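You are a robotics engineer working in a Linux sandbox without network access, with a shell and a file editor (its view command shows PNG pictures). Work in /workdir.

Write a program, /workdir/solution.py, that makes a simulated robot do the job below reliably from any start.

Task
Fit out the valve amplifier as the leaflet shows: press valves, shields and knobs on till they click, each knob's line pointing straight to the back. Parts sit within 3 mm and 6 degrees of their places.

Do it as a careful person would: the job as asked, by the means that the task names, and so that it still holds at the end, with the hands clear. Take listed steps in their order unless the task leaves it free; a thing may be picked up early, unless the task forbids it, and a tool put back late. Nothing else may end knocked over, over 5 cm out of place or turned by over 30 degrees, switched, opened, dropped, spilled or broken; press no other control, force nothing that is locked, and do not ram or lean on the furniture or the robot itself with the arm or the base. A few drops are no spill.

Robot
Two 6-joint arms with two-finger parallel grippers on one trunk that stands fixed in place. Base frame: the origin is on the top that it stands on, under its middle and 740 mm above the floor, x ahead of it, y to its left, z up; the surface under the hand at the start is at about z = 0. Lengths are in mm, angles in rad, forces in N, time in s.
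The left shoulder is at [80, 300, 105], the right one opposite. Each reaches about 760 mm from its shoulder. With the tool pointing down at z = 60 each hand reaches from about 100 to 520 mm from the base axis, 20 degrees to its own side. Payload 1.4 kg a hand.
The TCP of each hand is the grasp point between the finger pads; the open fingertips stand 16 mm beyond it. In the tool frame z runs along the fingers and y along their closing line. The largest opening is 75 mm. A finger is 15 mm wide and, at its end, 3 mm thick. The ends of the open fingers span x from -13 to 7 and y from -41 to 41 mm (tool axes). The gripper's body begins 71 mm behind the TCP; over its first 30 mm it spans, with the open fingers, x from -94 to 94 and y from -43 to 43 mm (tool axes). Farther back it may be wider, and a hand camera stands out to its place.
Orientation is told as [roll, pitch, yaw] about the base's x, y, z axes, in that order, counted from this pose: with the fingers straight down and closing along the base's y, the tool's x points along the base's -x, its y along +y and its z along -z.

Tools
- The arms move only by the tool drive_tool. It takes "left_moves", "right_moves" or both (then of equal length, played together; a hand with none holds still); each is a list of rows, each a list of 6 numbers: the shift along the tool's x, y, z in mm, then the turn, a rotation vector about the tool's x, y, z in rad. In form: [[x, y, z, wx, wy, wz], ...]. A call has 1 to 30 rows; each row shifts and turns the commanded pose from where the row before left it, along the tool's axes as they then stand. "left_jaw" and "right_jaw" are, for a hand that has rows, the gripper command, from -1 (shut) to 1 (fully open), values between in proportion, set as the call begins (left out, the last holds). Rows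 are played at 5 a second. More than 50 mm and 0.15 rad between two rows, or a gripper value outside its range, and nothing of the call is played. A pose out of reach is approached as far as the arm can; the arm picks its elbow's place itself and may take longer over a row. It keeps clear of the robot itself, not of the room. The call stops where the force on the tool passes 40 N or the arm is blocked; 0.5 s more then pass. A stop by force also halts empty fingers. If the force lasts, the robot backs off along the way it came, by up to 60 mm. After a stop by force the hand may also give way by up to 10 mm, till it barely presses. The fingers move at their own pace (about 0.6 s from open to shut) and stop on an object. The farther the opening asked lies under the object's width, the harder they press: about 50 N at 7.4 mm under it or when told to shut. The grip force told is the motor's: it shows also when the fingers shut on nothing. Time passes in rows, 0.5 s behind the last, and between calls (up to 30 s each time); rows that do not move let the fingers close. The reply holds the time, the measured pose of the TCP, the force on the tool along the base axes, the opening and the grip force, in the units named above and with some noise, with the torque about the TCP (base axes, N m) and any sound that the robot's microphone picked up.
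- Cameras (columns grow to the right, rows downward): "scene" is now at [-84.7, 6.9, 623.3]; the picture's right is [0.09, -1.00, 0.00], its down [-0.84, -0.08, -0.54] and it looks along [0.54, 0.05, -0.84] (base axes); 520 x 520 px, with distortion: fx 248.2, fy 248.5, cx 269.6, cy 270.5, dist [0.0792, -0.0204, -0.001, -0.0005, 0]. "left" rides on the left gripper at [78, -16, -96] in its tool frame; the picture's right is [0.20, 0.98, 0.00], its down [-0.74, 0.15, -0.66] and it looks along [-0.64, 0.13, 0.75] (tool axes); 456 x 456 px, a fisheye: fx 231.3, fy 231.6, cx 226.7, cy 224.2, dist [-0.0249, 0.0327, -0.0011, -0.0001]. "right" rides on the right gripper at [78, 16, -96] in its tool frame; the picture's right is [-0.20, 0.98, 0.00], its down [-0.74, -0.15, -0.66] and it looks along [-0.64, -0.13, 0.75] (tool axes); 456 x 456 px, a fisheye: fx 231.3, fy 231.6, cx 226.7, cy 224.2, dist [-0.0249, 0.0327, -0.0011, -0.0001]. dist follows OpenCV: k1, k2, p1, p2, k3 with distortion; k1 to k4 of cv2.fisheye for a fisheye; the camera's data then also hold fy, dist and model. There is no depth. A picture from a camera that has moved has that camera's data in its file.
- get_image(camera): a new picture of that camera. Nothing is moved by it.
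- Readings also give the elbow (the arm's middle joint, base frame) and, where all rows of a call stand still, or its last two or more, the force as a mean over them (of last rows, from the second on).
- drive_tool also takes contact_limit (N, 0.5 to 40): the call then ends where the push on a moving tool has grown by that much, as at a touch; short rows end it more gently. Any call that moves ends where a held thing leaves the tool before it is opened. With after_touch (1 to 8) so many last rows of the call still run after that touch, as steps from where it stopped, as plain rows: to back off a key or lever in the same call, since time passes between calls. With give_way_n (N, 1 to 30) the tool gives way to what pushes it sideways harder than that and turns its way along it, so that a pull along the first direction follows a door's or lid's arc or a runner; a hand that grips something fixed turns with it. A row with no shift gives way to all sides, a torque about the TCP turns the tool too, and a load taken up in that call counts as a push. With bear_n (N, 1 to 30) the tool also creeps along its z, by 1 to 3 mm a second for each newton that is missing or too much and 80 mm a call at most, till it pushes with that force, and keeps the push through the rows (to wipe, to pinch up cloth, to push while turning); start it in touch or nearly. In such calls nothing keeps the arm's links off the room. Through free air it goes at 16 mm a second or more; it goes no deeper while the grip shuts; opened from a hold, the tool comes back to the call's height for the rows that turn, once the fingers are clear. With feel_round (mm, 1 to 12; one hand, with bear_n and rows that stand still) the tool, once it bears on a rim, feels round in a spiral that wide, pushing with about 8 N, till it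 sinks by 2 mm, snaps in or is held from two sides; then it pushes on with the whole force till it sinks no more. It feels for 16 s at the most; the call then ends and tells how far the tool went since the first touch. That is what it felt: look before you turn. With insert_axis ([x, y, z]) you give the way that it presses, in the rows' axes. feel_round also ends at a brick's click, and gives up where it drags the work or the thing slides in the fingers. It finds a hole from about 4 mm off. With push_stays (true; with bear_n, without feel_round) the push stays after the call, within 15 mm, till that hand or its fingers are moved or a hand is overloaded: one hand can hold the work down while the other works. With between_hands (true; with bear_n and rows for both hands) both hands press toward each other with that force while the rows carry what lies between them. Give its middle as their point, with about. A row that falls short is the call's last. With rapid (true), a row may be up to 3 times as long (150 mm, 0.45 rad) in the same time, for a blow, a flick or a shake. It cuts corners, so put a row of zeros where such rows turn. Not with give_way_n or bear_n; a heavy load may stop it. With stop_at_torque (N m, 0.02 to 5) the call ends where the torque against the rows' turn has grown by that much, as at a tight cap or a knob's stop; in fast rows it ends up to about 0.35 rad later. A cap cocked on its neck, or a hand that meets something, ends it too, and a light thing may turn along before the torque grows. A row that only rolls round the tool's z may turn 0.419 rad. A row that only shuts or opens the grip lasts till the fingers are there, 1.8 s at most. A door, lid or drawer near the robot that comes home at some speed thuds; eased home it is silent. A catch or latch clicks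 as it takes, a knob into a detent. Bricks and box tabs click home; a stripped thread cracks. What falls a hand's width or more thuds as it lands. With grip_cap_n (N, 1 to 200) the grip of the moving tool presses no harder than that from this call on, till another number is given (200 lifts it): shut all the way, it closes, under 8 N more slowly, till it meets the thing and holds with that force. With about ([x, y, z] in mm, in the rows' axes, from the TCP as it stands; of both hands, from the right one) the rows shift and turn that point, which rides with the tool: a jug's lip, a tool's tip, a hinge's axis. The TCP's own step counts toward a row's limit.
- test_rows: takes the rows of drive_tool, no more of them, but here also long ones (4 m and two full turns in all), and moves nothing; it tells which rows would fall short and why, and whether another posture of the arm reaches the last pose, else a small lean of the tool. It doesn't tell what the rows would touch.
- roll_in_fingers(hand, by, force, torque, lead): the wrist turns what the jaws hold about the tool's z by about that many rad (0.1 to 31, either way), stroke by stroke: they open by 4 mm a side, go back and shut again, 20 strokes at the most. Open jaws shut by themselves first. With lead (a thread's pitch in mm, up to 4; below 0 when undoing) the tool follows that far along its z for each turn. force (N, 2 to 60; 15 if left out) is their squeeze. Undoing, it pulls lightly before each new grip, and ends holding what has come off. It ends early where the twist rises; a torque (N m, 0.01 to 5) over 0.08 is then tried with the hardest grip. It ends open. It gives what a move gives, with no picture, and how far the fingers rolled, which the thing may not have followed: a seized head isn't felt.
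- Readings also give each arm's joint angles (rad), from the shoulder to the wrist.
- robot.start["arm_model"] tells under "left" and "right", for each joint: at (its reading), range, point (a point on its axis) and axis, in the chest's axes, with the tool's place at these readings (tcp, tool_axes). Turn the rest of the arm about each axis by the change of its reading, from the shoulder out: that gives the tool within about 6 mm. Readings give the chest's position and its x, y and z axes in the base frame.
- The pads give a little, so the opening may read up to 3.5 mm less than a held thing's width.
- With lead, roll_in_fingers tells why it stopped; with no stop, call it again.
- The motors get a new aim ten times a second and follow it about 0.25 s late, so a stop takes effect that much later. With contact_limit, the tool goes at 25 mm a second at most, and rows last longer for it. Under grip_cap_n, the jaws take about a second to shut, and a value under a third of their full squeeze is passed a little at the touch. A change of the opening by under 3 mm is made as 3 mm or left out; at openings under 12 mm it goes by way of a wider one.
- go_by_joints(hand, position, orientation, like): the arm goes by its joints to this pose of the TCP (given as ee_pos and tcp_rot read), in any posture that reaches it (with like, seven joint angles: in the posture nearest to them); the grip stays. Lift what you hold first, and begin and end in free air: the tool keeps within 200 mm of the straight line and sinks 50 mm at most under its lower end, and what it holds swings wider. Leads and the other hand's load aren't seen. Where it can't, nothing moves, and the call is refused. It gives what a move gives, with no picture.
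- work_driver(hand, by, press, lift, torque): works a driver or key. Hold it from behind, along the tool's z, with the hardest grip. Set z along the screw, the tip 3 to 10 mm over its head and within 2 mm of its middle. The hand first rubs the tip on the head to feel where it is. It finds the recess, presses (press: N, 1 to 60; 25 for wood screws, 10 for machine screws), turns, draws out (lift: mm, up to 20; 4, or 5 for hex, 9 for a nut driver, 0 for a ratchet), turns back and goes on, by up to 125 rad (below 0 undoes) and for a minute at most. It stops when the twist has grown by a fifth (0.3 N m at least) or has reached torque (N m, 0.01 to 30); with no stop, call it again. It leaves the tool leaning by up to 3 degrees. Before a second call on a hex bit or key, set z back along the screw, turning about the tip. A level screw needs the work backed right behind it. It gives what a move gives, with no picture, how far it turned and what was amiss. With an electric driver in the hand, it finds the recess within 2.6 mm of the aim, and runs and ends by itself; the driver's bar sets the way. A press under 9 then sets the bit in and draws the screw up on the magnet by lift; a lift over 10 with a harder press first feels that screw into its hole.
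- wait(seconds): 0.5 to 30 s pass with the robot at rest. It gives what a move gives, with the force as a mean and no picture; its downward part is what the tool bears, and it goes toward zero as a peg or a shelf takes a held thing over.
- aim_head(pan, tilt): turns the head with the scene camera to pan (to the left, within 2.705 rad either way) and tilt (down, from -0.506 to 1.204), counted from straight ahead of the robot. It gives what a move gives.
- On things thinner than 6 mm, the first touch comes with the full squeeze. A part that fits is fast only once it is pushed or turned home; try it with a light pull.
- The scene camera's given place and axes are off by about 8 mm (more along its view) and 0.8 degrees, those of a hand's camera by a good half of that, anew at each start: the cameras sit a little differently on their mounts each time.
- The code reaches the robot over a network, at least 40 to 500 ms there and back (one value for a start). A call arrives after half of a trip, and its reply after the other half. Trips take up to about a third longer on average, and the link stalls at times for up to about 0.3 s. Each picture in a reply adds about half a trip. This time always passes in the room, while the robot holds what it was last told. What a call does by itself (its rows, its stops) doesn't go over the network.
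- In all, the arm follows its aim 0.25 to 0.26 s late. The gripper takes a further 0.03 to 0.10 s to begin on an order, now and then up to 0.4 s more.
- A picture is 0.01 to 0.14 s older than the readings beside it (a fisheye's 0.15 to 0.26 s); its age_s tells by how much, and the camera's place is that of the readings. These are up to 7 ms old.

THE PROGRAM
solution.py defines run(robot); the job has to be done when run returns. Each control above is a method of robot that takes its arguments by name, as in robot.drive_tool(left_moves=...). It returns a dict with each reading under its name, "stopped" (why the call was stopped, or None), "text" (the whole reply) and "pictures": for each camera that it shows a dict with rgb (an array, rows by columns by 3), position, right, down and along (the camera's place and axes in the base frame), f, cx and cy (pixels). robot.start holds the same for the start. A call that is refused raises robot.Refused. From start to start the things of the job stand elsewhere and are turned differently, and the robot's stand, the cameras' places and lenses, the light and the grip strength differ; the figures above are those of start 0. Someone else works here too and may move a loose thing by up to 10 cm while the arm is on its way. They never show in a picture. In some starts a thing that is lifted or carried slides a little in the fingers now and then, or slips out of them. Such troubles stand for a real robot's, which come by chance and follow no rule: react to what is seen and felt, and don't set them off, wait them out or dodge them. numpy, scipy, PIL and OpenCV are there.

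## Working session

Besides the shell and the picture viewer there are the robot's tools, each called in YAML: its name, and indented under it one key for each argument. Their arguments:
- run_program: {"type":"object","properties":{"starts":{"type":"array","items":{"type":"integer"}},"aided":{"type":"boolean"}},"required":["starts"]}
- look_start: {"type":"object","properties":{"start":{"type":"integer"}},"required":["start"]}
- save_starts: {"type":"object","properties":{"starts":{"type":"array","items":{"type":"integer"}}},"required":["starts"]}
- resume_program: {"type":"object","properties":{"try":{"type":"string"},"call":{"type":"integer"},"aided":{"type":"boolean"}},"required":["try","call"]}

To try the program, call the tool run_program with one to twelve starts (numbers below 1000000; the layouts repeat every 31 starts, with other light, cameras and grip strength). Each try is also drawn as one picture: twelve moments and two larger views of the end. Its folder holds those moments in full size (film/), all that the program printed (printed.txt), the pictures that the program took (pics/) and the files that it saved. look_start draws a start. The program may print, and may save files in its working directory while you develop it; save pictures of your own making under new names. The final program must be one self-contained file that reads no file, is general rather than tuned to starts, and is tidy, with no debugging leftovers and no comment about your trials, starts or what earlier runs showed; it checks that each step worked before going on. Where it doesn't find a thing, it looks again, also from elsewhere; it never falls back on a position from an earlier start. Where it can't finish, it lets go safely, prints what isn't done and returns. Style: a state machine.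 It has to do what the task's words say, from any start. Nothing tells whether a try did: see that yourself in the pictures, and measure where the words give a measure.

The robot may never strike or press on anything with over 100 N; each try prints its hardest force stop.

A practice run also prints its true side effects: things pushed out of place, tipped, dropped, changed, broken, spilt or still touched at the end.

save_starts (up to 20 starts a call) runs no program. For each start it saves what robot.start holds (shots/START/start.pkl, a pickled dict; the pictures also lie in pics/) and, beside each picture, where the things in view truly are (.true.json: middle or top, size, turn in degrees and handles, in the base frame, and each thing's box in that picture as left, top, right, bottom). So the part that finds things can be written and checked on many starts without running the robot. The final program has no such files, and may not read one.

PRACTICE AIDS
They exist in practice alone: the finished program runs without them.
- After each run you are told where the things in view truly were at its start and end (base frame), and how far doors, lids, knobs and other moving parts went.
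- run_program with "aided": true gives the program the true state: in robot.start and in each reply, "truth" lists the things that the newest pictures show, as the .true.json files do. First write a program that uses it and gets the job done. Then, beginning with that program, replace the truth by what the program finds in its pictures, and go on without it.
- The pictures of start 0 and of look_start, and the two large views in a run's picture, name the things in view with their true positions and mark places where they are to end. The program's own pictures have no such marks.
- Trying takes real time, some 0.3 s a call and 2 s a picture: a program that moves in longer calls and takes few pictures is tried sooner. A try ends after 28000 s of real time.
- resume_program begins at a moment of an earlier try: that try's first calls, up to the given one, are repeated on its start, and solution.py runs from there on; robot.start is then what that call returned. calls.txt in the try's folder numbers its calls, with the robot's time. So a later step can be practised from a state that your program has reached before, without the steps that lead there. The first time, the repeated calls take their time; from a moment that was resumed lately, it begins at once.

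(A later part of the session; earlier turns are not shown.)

```bash
cd /workdir && cat src/g_plan.py
```

```text
# ---------------------------------------------------------------- planning

BACK_OFF = 48.0
HARDEST_PUSH = 34.0
COST_OF_REGRASP = 9.0


def backed(T, distance=BACK_OFF):
    return T @ pose(p=-distance * EZ)


def room_at(space, tool, lift):
    """For tool poses (n, 4, 4): about the least room in mm, up to 9, while the hand comes, goes and lifts."""
    least, left = np.full(len(tool), 9.0), np.arange(len(tool))
    for T in (tool, backed(tool), moved(tool, lift * EZ), backed(tool, 20), moved(tool, lift / 2 * EZ)):
        if len(left):
            q = space.arm.readings_for(T[left])
            hand, room = space.gaps(q)
            hand = (hand + 3 * (space.hand[:, 3] < 3.2)).min(1)
            least[left] = np.min([least[left], 100 * (joint_margin(q) - 0.04), hand, room], 0)
            left = left[least[left] > 0]
    return least


class Plan:
    """An arm takes a part with a grasp (the tool in the part's frame) to a goal, its seat or a resting place."""

    def __init__(self, planner, cost, arm, grasp, goal, goal_grasp):
        self.part, self.grip, self.opening = planner.part, planner.grip, planner.opening
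        self.cost, self.arm, self.grasp = cost, arm, grasp
        self.goal, self.goal_tool, self.seat = goal, goal.T @ goal_grasp, goal if goal in SEATS else None


class Costs:
    """What it costs an arm to hold a part at a place, for lack of room and, at a seat, of strength; by grasp and spin.

    The values take the room for granted until a grasp has been checked."""

    def __init__(self, space, place, grasps, least_push):
        self.space, self.place, self.grasps, self.least_push = space, place, grasps, least_push
        self.checked = np.zeros(len(grasps), bool)
        arm, kind, tool = space.arm, place.kind, place.T @ grasps
        bulk = space.hand[space.hand[:, 3] > 12]
        able = (tool[..., 2, 2] < 0) & ((tool[..., 2, :3] @ bulk[:, :3].T - bulk[:, 3]).min(-1) + tool[..., 2, 3] > 0)
        q = solve_joints(inv(arm.cal.base) @ tool[able])
        costs = np.where(joint_margin(q) > 0, 1.4, np.inf)
        if place in SEATS:
            q, foot = arm.readings_for(tool[able][costs < np.inf]), place.ends[0]
            limit, leads = arm.push_limit(q, foot), np.abs(arm.push_lead(q, foot, kind.snap)[:, 3:]).clip(max=0.25)
            costs[costs < np.inf] += np.where(limit < least_push, np.inf, COST_OF_REGRASP * (limit < kind.snap + 2)) \
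                + 8 * leads.sum(1) + 10 * (0.3 - joint_margin(q)).clip(0)
        self.values = np.full(able.shape, np.inf, np.float32)
        self.values[able] = costs

    def check(self, rows):
        new = np.zeros_like(self.checked)
        new[rows] = ~self.checked[rows]
        new, self.checked = new[:, None] & (self.values < np.inf), self.checked | new
        arm, kind, foot, tool = self.space.arm, self.place.kind, self.place.ends[0], self.place.T @ self.grasps[new]
        room = room_at(self.space, tool, kind.lift if self.place in SEATS else 24)
        if self.place in SEATS and (room > 0).any():
            q = arm.readings_for(tool[room > 0])
            force = np.where(arm.push_limit(q, foot) < kind.snap + 2, self.least_push, kind.snap + 2)
            room[room > 0] = np.minimum(room[room > 0], self.space.own_room(q + arm.push_lead(q, foot, force[:, None])))
        self.values[new] += np.where(room > 0, 14 / (room.clip(0) + 1) - 1.4, np.inf)


class Planner:
    """Plans for one part, taken with a grip whose fingers are that far open; each arm has a list of obstacles."""

    def __init__(self, table, obstacles, part, grip, opening, rng):
        self.table, self.part, self.kind, self.grip, self.opening, self.rng = table, part, part.kind, grip, opening, rng
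        self.spaces, self.known = {arm: Space(arm, solids, opening) for arm, solids in obstacles.items()}, {}
        self.liking = grip.costs[:, None] + rng.uniform(0, 2 * max(part.tries - 2, 0), grip.grasps.shape[:2])

    def costs(self, arm, place):
        if (arm, place) not in self.known:
            least = self.kind.snap if self.part.stands_at(place) else self.kind.least + 1
            self.known[arm, place] = Costs(self.spaces[arm], place, self.grip.grasps, least)
        return self.known[arm, place]

    def leg(self, arm, part, goal, checked=True):
        """The best plan with one grasp at both places. The spin is kept for a knob's seat and for a part that is there."""
        start, end = self.costs(arm, part), self.costs(arm, goal)
        keyed = goal in SEATS and (self.kind is KNOB or part.stands_at(goal))
        fixed = self.liking + np.where(self.grip.fitting | (goal not in SEATS), 0, np.inf)[:, None]
        while True:
            total = fixed + start.values + (end.values if keyed else end.values.min(1, keepdims=True))
            best = total.min(1).argsort()[:12]
            grasp, spin = best[0], total[best[0]].argmin()
            if not checked or total[grasp, spin] == np.inf or start.checked[grasp] and end.checked[grasp]:
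                grasps, cost = self.grip.grasps[grasp], total[grasp, spin] + norm(part.centre - arm.cal.base[:3, 3]) / 100
                return Plan(self, cost, arm, grasps[spin], goal, grasps[spin if keyed else end.values[grasp].argmin()])
            start.check(best)
            end.check(best[(start.values[best] < np.inf).any(1)])

    def direct(self, seats, part, checked=True):
        """The best plan to one of the seats, of which the first are preferred."""
        plans = [(self.leg(arm, part, seat, checked), k) for k, seat in enumerate(seats) for arm in self.spaces]
        return min(plans, key=lambda pair: pair[0].cost + 2 * pair[1])[0]

    def resting_places(self, arm):
        """Free places within easy reach, with the part upright if it can stand, else lying."""
        kind, rng, things = self.kind, self.rng, self.table.things(self.part)
        tilts = {SHIELD: [0, 0, 0], KNOB: [0, 0, 30 * DEG, 40 * DEG]}.get(kind, []) + [kind.lying]
        for _ in range(3000):
            spot = arm.cal.base[:3, 3] * [1, 1, 0] + turn(2, rng.uniform(-1.1, 1.1)) @ [rng.uniform(220, 420), 0, 0]
            tilt = rng.choice(tilts)
            height = self.table.ground(spot) + kind.radius * np.sin(tilt)
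            place = Part(kind, pose(turn(2, rng.uniform(-np.pi, np.pi)) @ turn(1, tilt), spot + height * EZ))
            if height < DECK and self.table.has_room_for(place, things):
                yield place

    def by_way_of_rest(self, then, seats, count):
        """The first leg of the best way over a resting place, with the cost of the whole; the planner then plans the second."""
        def way(arm, place, checked):
            first = self.leg(arm, self.part, place, checked)
            if first.cost < np.inf:
                first.cost += min(then.direct(seats, place, checked).cost, 60 + 10 * place.tilt + norm(place.centre) / 50) - 4
            for planner in (self, then):
                planner.known = {key: costs for key, costs in planner.known.items() if key[1] is not place}
            return first

        for arm in self.spaces:
            self.costs(arm, self.part).check(slice(None))
        arms = [arm for arm in self.spaces if (self.costs(arm, self.part).values < np.inf).any()]
        hopes = [way(arm, place, False) for arm in arms for place in islice(self.resting_places(arm), count)]
        best = None
        for k, hope in enumerate(sorted(hopes, key=lambda plan: plan.cost)):
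            if hope.cost + 2 + 0.4 * k < (best.cost if best else np.inf):
                plan = way(hope.arm, hope.goal, True)
                best = min(plan, best or plan, key=lambda plan: plan.cost)
        return best

    def onward(self, plan, grasp, goals):
        """The plan anew for the part as it is now held, to the first of the goals that it can be brought to; or None."""
        for goal in goals:
            grasps = (SPINS[:1] if self.kind is KNOB and goal in SEATS else SPINS) @ grasp
            likeness = ((goal.T @ grasps)[:, :3, :3] * plan.goal_tool[:3, :3]).sum((1, 2))
            costs = Costs(self.spaces[plan.arm], goal, grasps[None], self.kind.least - 1)
            costs.check([0])
            costs = costs.values[0] + 6 * np.sqrt((3 - likeness).clip(0))
            if costs.min() < np.inf:
                return Plan(self, costs.min(), plan.arm, grasp, goal, grasps[costs.argmin()])
        return None


def viewpoints(arm, obstacles, target, rng, distance, steepness, avoid=(), count=6000, askew=0.25):
    """Joint angles and camera places from which an arm sees a target unhidden, ahead of its fingers or askew of there."""
    up = rng.uniform(steepness, 1, count)
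    towards = (turn(2, rng.uniform(-np.pi, np.pi, count)) @ np.stack([np.sqrt(1 - up ** 2), 0 * up, up], 1)[..., None])[..., 0]
    eyes = target + towards * rng.uniform(*distance, (count, 1))
    axes = frame_along(-towards, rng.normal(size=(count, 3)))
    axes = axes @ turn(1, rng.uniform(-askew, askew, count)) @ turn(0, -rng.uniform(0.3, 0.35 + askew, count))
    tool = pose(axes, eyes) @ inv(arm.cal.mount)
    kept = np.flatnonzero(joint_margin(solve_joints(inv(arm.cal.base) @ tool)) > 0.12)[:count // 10]
    if not len(kept):
        return np.zeros((0, 6)), np.zeros((0, 3))
    q, eyes = arm.readings_for(tool[kept]), eyes[kept]
    clear = (Space(arm, [*obstacles, *avoid]).clearances(q).min(1) > 22) & unhidden(eyes, target, obstacles)
    return q[clear], eyes[clear]


def ahead(cameras, point):
    """Whether cameras (n, 4, 4) have a point well inside their picture, and clear of their own fingers."""
    local = ((point - cameras[:, :3, 3])[:, None] @ cameras[:, :3, :3])[:, 0]
    across, down = unit(local[:, :2]).T * np.arctan2(norm(local[:, :2]), local[:, 2])
    return (np.maximum(np.abs(across), np.abs(down)) < 0.9) & (np.hypot(across, down) < 1.0) & (down < -0.2)


def watching_posts(arm, solids, taken, around, part, known, rng):
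    """Joint angles and directions from which an arm sees a part and the print best, unlike the known directions.

    The arm keeps clear of the solids and of the room that is taken; what stands around may hide the part."""
    space, foot = Space(arm, [*solids, *taken]), part.ends[0]

    def worth(q):
        free, value = space.clearances(q).min(1) > 22, np.zeros(len(q))
        if free.any():
            cameras = arm.cal.frames(q[free])[:, 6] @ arm.cal.mount
            eyes = cameras[:, :3, 3]
            shown = sum(share * ahead(cameras, point) * unhidden(eyes, point, around, 0.06) for share, point in
                        zip((4, 2, 1, 1), foot + np.outer((0.05, 0.3, 0.6, 0.9), part.ends[1] - foot)))
            lettering = sum(ahead(cameras, point) * unhidden(eyes, point, around)
                            for point in PATCHES[::2, :3] * [1, 1, 0] + (DECK + 3) * EZ)
            towards = unit(eyes - foot)
            novelty = np.min([norm(np.cross(towards, other)) for other in known], 0)
            value[free] = (shown + 0.5) * (lettering.clip(max=8) + 0.1) * novelty / norm(eyes - foot).clip(150) * \
                np.sqrt(norm(towards[:, :2]) * towards[:, 2].clip(0.01, 0.55))
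        return value

    q = viewpoints(arm, solids, foot, rng, (200, 380), 0.25, taken, 24000, 0.5)[0]
    if len(q):
        q = q[np.argsort(-worth(q))[:6]]
        for reach in np.geomspace(0.15, 0.04, 7):
            steps = rng.normal(size=(len(q), 40, 6)) * reach * [0.5, 0.7, 0.7, 1.2, 1, 1.5] * (np.arange(40) > 0)[:, None]
            values = worth((q[:, None] + steps).reshape(-1, 6)).reshape(len(q), -1)
            q = q + steps[np.arange(len(q)), values.argmax(1)]
        q = q[np.argsort(-values.max(1))]
    return zip(q, unit((arm.cal.frames(q)[:, 6] @ arm.cal.mount)[:, :3, 3] - foot))
```

```bash
cd /workdir && cat src/h_job.py
```

```text
# ---------------------------------------------------------------- the job

SEARCH = [np.zeros(3)] * 3 + [turn(2, k * 2.4) @ EX * 0.72 * np.sqrt(k + 2.5) for k in range(9)]
MOST_TRIES, MOST_ROUNDS, MOST_SETBACKS = 12, 70, 80


class Job:
    """The state machine: each state is a method that does one step, checks it, and gives the next state."""

    def __init__(self, robot):
        self.robot, self.ear, self.rng, self.arms, self.table = robot, Ear(), np.random.default_rng(0), [], None
        self.seats, self.part, self.plan, self.hold, self.watcher = [], None, None, None, None
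        self.reaching, self.reviewed, self.last_seen, self.posts, self.refitted = False, False, {}, [], []
        self.rounds = self.searches = self.mishaps = self.misses = 0

    def run(self):
        state, setbacks = self.start, 0
        while state and setbacks < MOST_SETBACKS:
            try:
                state = state()
            except (Setback, self.robot.Refused) as setback:
                print(f'Setback in {state.__name__}: {setback}')
                state, setbacks = self.recover, setbacks + 1
        self.finish()

    # -------- moving

    @property
    def held(self):
        """The part in the fingers, in the tool's frame."""
        return self.hold and self.hold.aimed

    def other(self, arm):
        return self.arms[arm is self.arms[0]]

    def obstacles(self, arm, but=None):
        return self.table.solids(but) + self.other(arm).solids()

    def space(self, arm, avoid=(), opening=None):
        load = self.held.balls() if self.hold and arm is self.plan.arm else None
        return Space(arm, [*self.obstacles(arm), *avoid], opening, load)

    def go(self, arm, q, avoid=(), **options):
        space = self.space(arm, avoid, options.get('opening'))
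        for _ in range(3):
            way = space.route(arm.q, q, self.rng)
            if way is not None and arm.can_follow(way):
                return arm.glide(way, **options)
        raise NoWay(f'there is no clear way for the {arm.name} arm')

    def make_room(self, arm):
        """A short move to where an arm has more room."""
        steps, space = self.rng.normal(size=(300, 6)), self.space(arm)
        steps *= self.rng.uniform(25, 70, (300, 1)) / travel(steps)[:, None]
        room = np.array([space.clearances(arm.q + fraction * steps).clip(max=25) for fraction in (0, 0.15, 0.4, 0.7, 1)])
        worth = np.where((room > room[0].clip(max=10) - 1).all((0, 2)), room[-1].sum(1) - steps[:, 1:3].sum(1), -np.inf)
        if worth.max() > -np.inf:
            with suppress(NoWay):
                arm.follow([arm.q, arm.q + steps[worth.argmax()]], pace=12)

    def park(self, *arms, avoid=()):
        for arm in arms:
            if travel(arm.q - arm.rest) > 25:
                try:
                    self.go(arm, arm.rest, avoid)
                except NoWay:
                    self.make_room(self.other(arm))
                    self.make_room(arm)
                    self.go(arm, arm.rest)
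            if arm.opening < 70:
                arm.grip(75)

    def let_go(self):
        """Opens the fingers and draws them back, as far as that way is clear."""
        arm, self.hold = self.plan.arm, None
        arm.grip(self.plan.opening)
        way = arm.line(backed(arm.T))
        room = self.space(arm).clearances(np.array(way))[:, 1:]
        self.reaching, clear = False, np.cumprod((room > room[0].clip(max=0) - 3).all(1)).sum()
        if clear > 1:
            arm.follow(way[:clear], pace=12)

    def lay_down(self):
        """Lowers the held part till it touches something, and lets go."""
        arm, part = self.plan.arm, self.held.changed(self.plan.arm.T)
        self.last_seen[part.kind] = part.centre
        with suppress(Setback):
            arm.follow(arm.line(moved(arm.T, (self.table.ground(part.centre) - part.ends[:, 2].min()) * EZ)), contact_limit=12)
        self.let_go()

    # -------- looking

    def views_of(self, target, count, part=None, distance=(130, 200), steepness=0.4, avoid=(), earlier=()):
        """Pictures of a target, or the part there, from directions that differ from each other and from earlier ones."""
        views = []
        for arm in sorted(self.arms, key=lambda arm: norm(arm.cal.base[:3, 3] - target)):
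            if len(views) < count:
                self.park(self.other(arm), avoid=avoid)
                shunned = [*avoid, part.solid()] if part else avoid
                q, eyes = viewpoints(arm, self.obstacles(arm, part), target, self.rng, distance, steepness, shunned)
                towards, left = unit(eyes - target), np.ones(len(q), bool)
                while len(views) < count and left.any() and (~left).sum() < count + 4:
                    variety = np.min([left * 0.9] + [norm(towards - unit(v.eye - target)) for v in (*earlier, *views)], 0)
                    best = np.where(left, variety + 0.3 * towards[:, 2] - travel(q - arm.q) / 2500, -np.inf).argmax()
                    left[best] = False
                    with suppress(NoWay):
                        self.go(arm, q[best], avoid)
                        views.append(arm.look())
        return views

    def scan(self, tiles, focus):
        """Gives views till each tile has been seen from two sides, first those near the focus."""
        targets = np.array([tile + (self.table.ground(tile) + 25) * EZ for tile in tiles])
        seen, last, views = np.zeros(len(tiles)), np.zeros((len(tiles), 3)), []
        while seen.min() < 2:
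            k = np.where(seen < 2, norm(targets - focus), np.inf).argmin()
            target = (targets[k] + targets[(seen < 2) & (norm(targets - targets[k]) < 170)].mean(0)) / 2
            seen[k] += 0.5
            for view in self.views_of(target, 1, None, (170, 240), 0.65, UNSEEN, views):
                towards = unit(view.eye - targets)
                shown = (norm(targets - view.eye) < 285) & (towards[:, 2] > 0.55) & (norm(towards - last) > 0.35) & \
                    view.inside(view.project(targets), 45) & unhidden(view.eye, targets, self.table.solids() + [view.hand])
                seen[shown], last[shown] = np.floor(seen[shown]) + 1, towards[shown]
                views.append(view)
                yield view

    def post_watcher(self):
        """Takes the free arm to where its camera sees the held part over its seat, unlike all cameras before."""
        plan, arm, watcher, kind = self.plan, self.plan.arm, self.other(self.plan.arm), self.held.kind
        foot, low = plan.seat.ends[0] + (kind.entry + 7) * EZ, moved(self.goal_tool(), (kind.entry + 7) * EZ)
        home = arm.readings_for(self.goal_tool())
        leading = home + arm.push_lead(home, foot, min(arm.push_limit(home, foot), HARDEST_PUSH))
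        taken = [solid for q in (arm.q, home, leading, arm.readings_for(backed(low))) for solid in arm.solids(q, plan.opening, 21)]
        around = [solid for solid in self.table.solids() if solid.distance(foot) > 2] + arm.solids(arm.readings_for(low), margin=0)
        known = [unit(apply(low, arm.cal.mount[:3, 3]) - foot), *self.posts]
        for q, direction in watching_posts(watcher, self.table.solids(), taken, around, self.held.changed(low), known, self.rng):
            with suppress(NoWay):
                self.go(watcher, q)
                self.watcher, self.posts = watcher, self.posts + [direction]
                return

    def check_place(self):
        """The part is where the hand is going; small differences are taken over."""
        part, view = self.plan.part, self.plan.arm.look()
        seen, support = refined(part, [view], (0.7, 0.7, 0.01 if part.tilt < 5 * DEG else 5, 6, 6, 1))
        if support.sum() > 0.15 and norm(seen.ends - part.ends).max() < 11:
            part.T = seen.T
        elif part.tries % 3 and not part.end_on_from(view.eye) and unhidden(view.eye, part.centre, self.table.solids(part)):
            raise Setback(f'the {part.kind.name} is not where it was')

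    def look_after(self, part, views):
        """Takes over small moves of a part that the views happen to show; tells whether it is still there."""
        seen, support = self.table.settled(part, self.table.plain_views(part, views))
        if np.sort(support)[:-1].sum() > 0.6:
            part.T = seen.T
        return not len(support) or support.max() > 0.1

    def lose(self, part):
        print(f'A {part.kind.name} is not where it was.')
        (self.table.fitted if part in SEATS else self.table.loose).remove(part)
        self.last_seen[part.kind], self.searches = part.centre, 0

    def unfit(self, seat, part):
        self.table.fitted.remove(seat)
        self.table.loose.append(part)
        self.refitted.append(seat)

    def mind_valve(self, shield):
        """A pop under a shield may have come from the valve, which can't be seen there; then both count as loose."""
        if self.ear.popped and shield.kind is SHIELD:
            for seat in [seat for seat in self.table.fitted if seat.blocks(shield)]:
                self.unfit(seat, Part(seat.kind, seat.T))

    def verify(self, seat, views):
        """Takes a part off the list of the fitted ones if the views show that it isn't home."""
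        part, support = refined(seat, views, (4, 4, 0.01, 1.5, 1.5, 5))
        if support.sum() > 0.9 and part.ends[0, 2] > seat.ends[0, 2] + 4:
            print(f'A {seat.kind.name} is not home.')
            self.unfit(seat, part)
        elif len(self.table.plain_views(seat, views)) > 1 and support.max() < 0.1:
            self.lose(seat)
        elif seat.kind is KNOB and self.refitted.count(seat) < 3:
            knob, worth = with_line(part, views)
            if worth > 0.5 and knob.T[0, 0] < np.cos(3.6 * DEG):
                print("A knob's line does not point to the back.")
                self.unfit(seat, knob)

    # -------- the held part

    def holds(self):
        return -6 < self.plan.arm.opening - self.plan.grip.width < 8

    def measure_held(self, watched=False, pushing=False):
        """Looks at how the part sits in the fingers; gives the part in the world."""
        own, outside = self.plan.arm.look(pushing), self.watcher.look() if watched and self.watcher else None
        if not self.holds():
            raise Setback(f'the {self.held.kind.name} has slipped from the fingers')
        if pushing:
            self.hold.loosen(3, 1.2)
        if self.plan.grip is not self.held.kind.by_ends:
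            self.hold.see(own, outside, len(self.posts))
        return self.held.changed(own.tool)

    def goal_tool(self):
        """The pose of the tool, near the planned one, that brings the part as it is now held to the goal."""
        goal, R = self.plan.goal, self.plan.goal_tool[:3, :3]
        if self.plan.seat and self.held.kind is KNOB:
            return goal.T @ inv(self.held.T)
        R = swing(R @ self.held.axis, goal.axis) @ R
        return pose(R, goal.ends[0] - R @ self.held.ends[0])

    def over_valve(self):
        """Whether the hand holds a shield that is well down over the valve of its seat."""
        if self.held.kind is not SHIELD or not self.plan.seat:
            return False
        offset = apply(self.plan.arm.T, self.held.ends[0]) - self.plan.seat.ends[0]
        return norm(offset[:2]) < 8 and offset[2] < 42

    def twist_to(self, T):
        """How far the tool has to turn to take the pose T; it must be able to."""
        arm = self.plan.arm
        twist = norm(rotvec(T[:3, :3] @ arm.T[:3, :3].T))
        if twist > (16 if self.over_valve() else 25) * DEG or joint_margin(arm.readings_for(self.goal_tool())) < 0.03:
            raise Setback(f'the {self.held.kind.name} has turned in the fingers')
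        return twist

    # -------- states

    def start(self):
        picture = self.robot.start['pictures']['scene']
        for pan, tilt in ((0, 1.0), (0.3, 0.9), (-0.3, 0.9), (0, 0.7)):
            world = locate_amplifier(View(picture, given_pose(picture)))
            if world is not None:
                self.table, self.arms = Table(world), [Arm(self.robot, self.ear, name, world) for name in SIDE]
                return self.calibrate
            self.robot.aim_head(pan=pan, tilt=tilt)
            picture = self.robot.get_image(camera='scene')['pictures']['scene']
        return None

    def calibrate(self):
        """Each arm looks at the print on the deck from a dozen postures that differ as much as they can."""
        for arm in self.arms:
            self.park(*self.arms, avoid=UNSEEN)
            q, _ = viewpoints(arm, self.obstacles(arm), np.array([-25, 0, DECK + 20]), self.rng, (180, 250), 0.55, UNSEEN)
            visited = [arm.q]
            while len(arm.cal.samples) < 12 and len(visited) < min(25, len(q)):
                visited.append(q[(norm(q[:, None] - visited).min(1) * (len(visited) > 1) - 0.15 * norm(q - arm.q)).argmax()])
                with suppress(NoWay):
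                    self.go(arm, visited[-1], UNSEEN)
                    arm.look()
            if len(arm.cal.samples) < 12:
                raise Setback(f'the {arm.name} camera does not find the print')
        return self.survey

    def survey(self):
        """Looks at the table on both sides of the amplifier, for the boards and the parts."""
        table = self.table
        views = [view for side in (-1, 1) for view in self.scan(TILES[side * TILES[:, 1] > 200], [165, 440 * side, 0])]
        table.boards = {side: T for side in (-1, 1) if (T := locate_board(views, side)) is not None}
        if len(table.boards) < 2:
            raise Setback('the boards are not both in sight')
        table.find_parts([find for view in views for find in table.finds_in(view)], views)
        return self.choose

    def search(self):
        """Looks for parts that are lacking, from where one was last seen outwards."""
        table, views, finds = self.table, [], []
        self.searches += 1
        kind = next(kind for kind in KINDS if table.lacking(kind))
        for view in self.scan(TILES, self.last_seen.get(kind, [0, -295 if kind in (SHIELD, KNOB) else 295, 0])):
            views.append(view)
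            finds += table.finds_in(view)
            table.find_parts(finds, views, len(views) > 12)
            if not table.lacking(kind):
                self.searches = 0
                break
        return self.choose

    def choose(self):
        """Takes up the first of the leaflet's steps that isn't done, with a part that is in its way or easy to take."""
        table, self.plan, self.watcher, self.posts = self.table, None, None, []
        self.seats = next(filter(None, ([seat for seat in step if seat not in table.fitted] for step in STEPS)), [])
        self.rounds += 1
        if self.ear.popped or not self.seats and not self.reviewed:
            return self.review
        if not self.seats or self.rounds > MOST_ROUNDS:
            return None
        parts = [part for part in table.loose if part.kind is not self.seats[0].kind and any(map(part.blocks, self.seats))] or \
            [part for part in table.loose if part.kind is self.seats[0].kind]
        if table.lacking(*KINDS) and self.searches < (1 if parts else 4):
            return self.search
        if all(part.tries >= MOST_TRIES for part in parts):
            return None
        self.part = min(parts, key=lambda part: part.tries - 3 * any(map(part.blocks, self.seats)) + 0.5 * part.tilt)
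        self.part.tries += 1
        return self.inspect

    def inspect(self):
        """A close look at the chosen part from several sides, till it is clear how it lies; and at its neighbours."""
        part, table, views = self.part, self.table, []
        steepness = 0.75 if part.kind is KNOB and part.tilt < 45 * DEG else 0.4
        for count in (2 if part.tilt < 5 * DEG else 3, 2, 2):
            views += self.views_of(part.centre, count, part, steepness=steepness, earlier=views)
            seen, support, lead = table.any_way_up(part, views)
            seen, worth = with_line(seen, views) if part.kind is KNOB else (seen, 1)
            if lead > (1.0 if seen.tilt < 1 * DEG else 1.6) and (worth > 0.5 or seen.tilt > 45 * DEG) or \
                    support.sum() < 0.15 and len(table.plain_views(part, views)) > 1:
                break
        if np.sort(support)[:-1].sum() < 0.35:
            table.mistaken.append(part)
            self.lose(part)
            return self.choose
        part.T = (seen if part.kind is KNOB else seen.levelled().spun(0 if part.tries % 3 else self.rng.uniform(-5, 5) * DEG)).T
        gone = [other for other in table.loose if 12 < norm(other.centre - part.centre) < 140 and not self.look_after(other, views)]
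        for other in gone * (part.tries < 3):
            self.lose(other)
        return self.choose if gone and part.tries < 3 else self.make_plan

    def make_plan(self):
        """Straight to a seat, or over a resting place: always so for a part that is only in the way, or whose line is hidden."""
        part, table, kind, planners = self.part, self.table, self.part.kind, []
        free = [seat for seat in SEATS if seat.kind is kind and seat not in table.fitted]
        seats = [seat for seat in free if part.stands_at(seat)] or \
            [seat for seat in free if not any(other.blocks(seat) for other in table.loose if other is not part)] or free
        aside = kind is not self.seats[0].kind or kind is KNOB and part.tilt > 45 * DEG
        obstacles = {arm: table.solids(part) + self.other(arm).solids(self.other(arm).rest, 75) for arm in self.arms}
        stages = [(kind.across, 13, 40), (kind.across, 7, 80), (kind.tight, 8, 80), (kind.by_ends, 13, 80)]
        for grip, play, count in filter(all, stages):
            planners.append(Planner(table, obstacles, part, grip, grip.width + play, self.rng))
            plans = [] if aside else [planners[-1].direct(seats, part)]
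            if aside or plans[0].cost > (99 if part.stands_at(seats[0]) else 16 + 8 * part.tries):
                plans.append(planners[-1].by_way_of_rest(planners[0], seats, count))
            self.plan = min((plan for plan in plans if plan and plan.cost < np.inf), key=lambda plan: plan.cost, default=None)
            if self.plan:
                return self.pick
        for arm in self.arms:
            arm.unreached.clear()
        raise Setback(f'no grasp reaches the {kind.name}')

    def pick(self):
        plan, arm, part = self.plan, self.plan.arm, self.plan.part
        self.park(self.other(arm))
        self.go(arm, arm.readings_for(backed(part.T @ plan.grasp)), opening=plan.opening)
        self.check_place()
        arm.settle(backed(part.T @ plan.grasp), 4)
        self.reaching = True
        arm.follow(arm.line(part.T @ plan.grasp), pace=12)
        self.check_place()
        arm.settle(part.T @ plan.grasp, 2.5)
        arm.aim(np.zeros(3), (part.T @ plan.grasp)[:3, 3], within=1.0, tries=3)
        arm.grip(0, plan.grip.force)
        if not self.holds():
            raise Setback(f'the fingers closed to {arm.opening:.0f} mm on the {part.kind.name}')
        self.hold, self.misses, self.mishaps = Hold(part.changed(inv(arm.T))), 0, 0
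        self.table.loose.remove(part)
        if plan.seat and part.stands_at(plan.seat) and part.kind is not KNOB and part.tries < 4:
            self.post_watcher()
            on_rim = self.measure_held(True).ends[0, 2] > plan.seat.ends[0, 2] + part.kind.sunk - 1
            return self.align if part.kind is SHIELD and on_rim else self.press
        return self.lift

    def lift(self):
        arm, part = self.plan.arm, self.measure_held()
        self.park(self.other(arm))
        self.watcher, self.posts = None, []
        clear = [seat.ends[0, 2] + part.kind.lift + 6 for seat in SEATS if part.stands_at(seat)]
        arm.follow(arm.line(moved(arm.T, (max(clear[0] - part.ends[0, 2], 2) if clear else 26) * EZ)), pace=8)
        self.measure_held()
        return self.carry

    def carry(self):
        plan, arm = self.plan, self.plan.arm
        planner = Planner(self.table, {arm: self.obstacles(arm)}, plan.part, plan.grip, plan.opening, self.rng)
        goals = chain([plan.goal] * (self.mishaps < 3), islice(planner.resting_places(arm), 200), [plan.part])
        self.plan = plan = planner.onward(plan, inv(self.held.T), goals) or plan
        self.go(arm, arm.readings_for(moved(self.goal_tool(), (plan.part.kind.lift + 12 if plan.seat else 24) * EZ)))
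        if not plan.seat:
            return self.put_down
        self.misses = 0
        self.post_watcher()
        return self.line_up

    def line_up(self):
        """Brings the part straight above its seat; a shield must be well centred before it goes down over its valve."""
        arm, seat, kind = self.plan.arm, self.plan.seat, self.held.kind
        for attempt in range(6):
            self.measure_held(True)
            above = moved(self.goal_tool(), kind.lift * EZ)
            twist, offset = self.twist_to(above), apply(arm.T, self.held.ends[0]) - seat.ends[0] - kind.lift * EZ
            if twist < 2.5 * DEG and norm(offset[:2]) < 2 + 0.2 * attempt:
                return self.align
            arm.follow(arm.line(above), pace=6)
            if kind is not SHIELD:
                return self.align
            arm.aim(self.held.ends[0], seat.ends[0] + kind.lift * EZ, within=0.8, tries=3)
        raise Setback(f'the {kind.name} does not come to rest above its seat')

    def align(self):
        """Brings the foot to where the shoulder alone lowers it into the mouth of the seat."""
        arm, kind = self.plan.arm, self.held.kind
        shift = kind.entry * EZ + SEARCH[self.misses]
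        mouth = self.plan.seat.ends[0] + shift
        for attempt in range(8):
            foot = self.held.ends[0]
            hover, height = arm.raised(moved(self.goal_tool(), shift), foot, 7), (apply(arm.T, foot) - mouth)[2]
            if attempt > 2 and height > 18:
                raise Setback(f'the {kind.name} is held up above its seat')
            if self.twist_to(hover) > (1.5 + 0.25 * attempt) * DEG or not 3 < height < 12:
                arm.follow(arm.line(hover), pace=6)
            elif attempt and norm(arm.wrist_step(foot, mouth)[1]) < (1.5 if kind is SHIELD else 0.45) + 0.07 * attempt:
                break
            arm.aim(foot, mouth, tries=4 if kind is SHIELD else 10)
            self.measure_held(True)
        if norm(arm.wrist_step(self.held.ends[0], mouth)[1]) > 3:
            raise Setback(f'the {kind.name} does not come to the mouth of its seat')
        return self.feel if kind is SHIELD else self.press

    def feel(self):
        """Rubs a shield to and fro on the rim of its socket, each time along another line, till it drops past it."""
        arm, foot, home = self.plan.arm, self.held.ends[0], self.plan.seat.ends[0]
        arm.sink(foot, home[2] + 2)
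        self.ear.clicked, rim = False, apply(arm.T, foot)[2] - home[2]
        if rim > SHIELD.entry + 6:
            raise Setback('the shield is held up above its seat')
        rest, leads, heading = arm.q + arm.lead_to_move(np.eye(6)[1]), arm.leads(arm.q, home), self.rng.uniform(0, 2 * np.pi)
        for stroke in range(14):
            if self.ear.clicked or apply(arm.T, foot)[2] - home[2] < max(rim - 3.5, 3.3):
                break
            force = turn(2, heading + stroke * (np.pi + 0.5)) @ [4.5 + 0.12 * stroke, 0, -4]
            arm.step_to(rest + force @ leads, 8)
        return self.release if self.ear.clicked else self.press

    def press(self):
        """Tries lightly whether the part has found its way in, then pushes harder and harder till it clicks."""
        arm, seat, kind, foot = self.plan.arm, self.plan.seat, self.held.kind, self.held.ends[0]
        level, goal, self.ear.clicked = seat.ends[0, 2], self.goal_tool(), False
        limit = min(arm.push_limit(arm.readings_for(goal), seat.ends[0]), HARDEST_PUSH, kind.snap + 8)
        trial = min(kind.trial, limit)
        arm.sink(foot, min(level + kind.entry - (6 if kind is KNOB else 3), apply(arm.T, foot)[2] - 1))
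        arm.push_till_click(goal, foot, (trial / 2, trial) if trial else ())
        if not self.ear.clicked:
            inside = self.measure_held(True, True).ends[0, 2] < level + kind.sunk
            if not inside and not self.ear.clicked and not self.misses % 2:
                return self.retry
            if inside and kind is KNOB:
                goal = self.goal_tool()
                arm.follow(arm.line(moved(goal, 2 * EZ)), pace=5)
        arm.push_till_click(goal, foot, np.linspace(trial, limit, int((limit - trial) / 4) + 2)[1:])
        weak = kind.least - 1 < limit < kind.snap > kind.least
        stands = not self.ear.clicked and weak and (kind is SHIELD or self.measure_held(True, True).ends[0, 2] < level + kind.sunk - 2)
        return self.release if self.ear.clicked else self.leave if stands else self.retry

    def retry(self):
        """Lifts the part for a try a little to the side; one that stays down at its seat is fast already."""
        arm, seat, kind = self.plan.arm, self.plan.seat, self.held.kind
        self.misses += 1
        with suppress(Setback):
            arm.relax()
        if self.ear.clicked:
            return self.release
        arm.sink(self.held.ends[0], seat.ends[0, 2] + kind.entry + 7)
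        if self.misses % 4 == 2 or kind is SHIELD:
            self.post_watcher()
        if self.measure_held(True, True).ends[0, 2] < seat.ends[0, 2] + 2:
            return self.release
        if self.misses == (6 if kind in (SHIELD, KNOB) else len(SEARCH)):
            raise Setback(f'the {kind.name} does not find its way in')
        return self.align

    def release(self):
        arm, seat = self.plan.arm, self.plan.seat
        self.table.fitted.append(seat)
        self.hold, self.reviewed = None, False
        arm.relax()
        self.let_go()
        self.verify(seat, [arm.look()] + ([self.watcher.look()] if self.watcher else []))
        self.mind_valve(seat)
        return self.choose

    def leave(self):
        """This grasp can't press the part home; it stays standing in its seat, to be taken again from above."""
        self.table.loose.append(Part(self.held.kind, moved(self.plan.seat.T, 5 * EZ), self.plan.part.tries // 2))
        self.hold = None
        self.plan.arm.relax()
        self.let_go()
        self.mind_valve(self.plan.seat)
        return self.choose

    def put_down(self):
        arm = self.plan.arm
        self.measure_held()
        self.twist_to(self.goal_tool())
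        arm.settle(moved(self.goal_tool(), 20 * EZ), 6)
        arm.follow(arm.line(moved(self.goal_tool(), -1.5 * EZ)), pace=6)
        self.table.loose.append(Part(self.held.kind, arm.T @ self.held.T, self.plan.part.tries))
        self.let_go()
        return self.choose

    def review(self):
        """Looks at all that is fitted and not hidden under a shield."""
        views = [view for y in (70, -70) for view in self.views_of(np.array([-40, y, DECK + 20]), 2, None, (150, 210), 0.75)]
        self.reviewed, self.ear.popped = True, False
        for seat in list(self.table.fitted):
            if not any(other.kind is SHIELD and other is not seat and other.blocks(seat) for other in self.table.fitted + self.table.loose):
                self.verify(seat, views)
        return self.choose

    def recover(self):
        """After a setback the hand comes clear, with the part if it still holds it."""
        if not self.table:
            return None
        if self.hold:
            self.mishaps += 1
            with suppress(Setback):
                self.plan.arm.relax()
            if self.holds() and self.mishaps < 6:
                self.hold.loosen(5, 2)
                return self.leave if self.over_valve() else self.lift
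            self.last_seen[self.held.kind], self.searches = apply(self.plan.arm.T, self.held.centre), 0
            if self.holds():
                self.lay_down()
        if self.reaching:
            self.reaching = False
            self.let_go()
        if any(len(arm.cal.samples) < 12 for arm in self.arms):
            return self.calibrate
        return self.choose if len(self.table.boards) == 2 else self.survey

    def finish(self):
        with suppress(Setback, self.robot.Refused):
            if self.hold:
                self.lay_down()
        for arm in self.arms * 2:
            with suppress(Setback, self.robot.Refused):
                self.park(arm)
        undone = [seat.kind.name for seat in SEATS if not self.table or seat not in self.table.fitted]
        print('Not fitted: ' + ', '.join(undone) if undone else 'All valves, shields and knobs are fitted.')


def run(robot):
    Job(robot).run()
```

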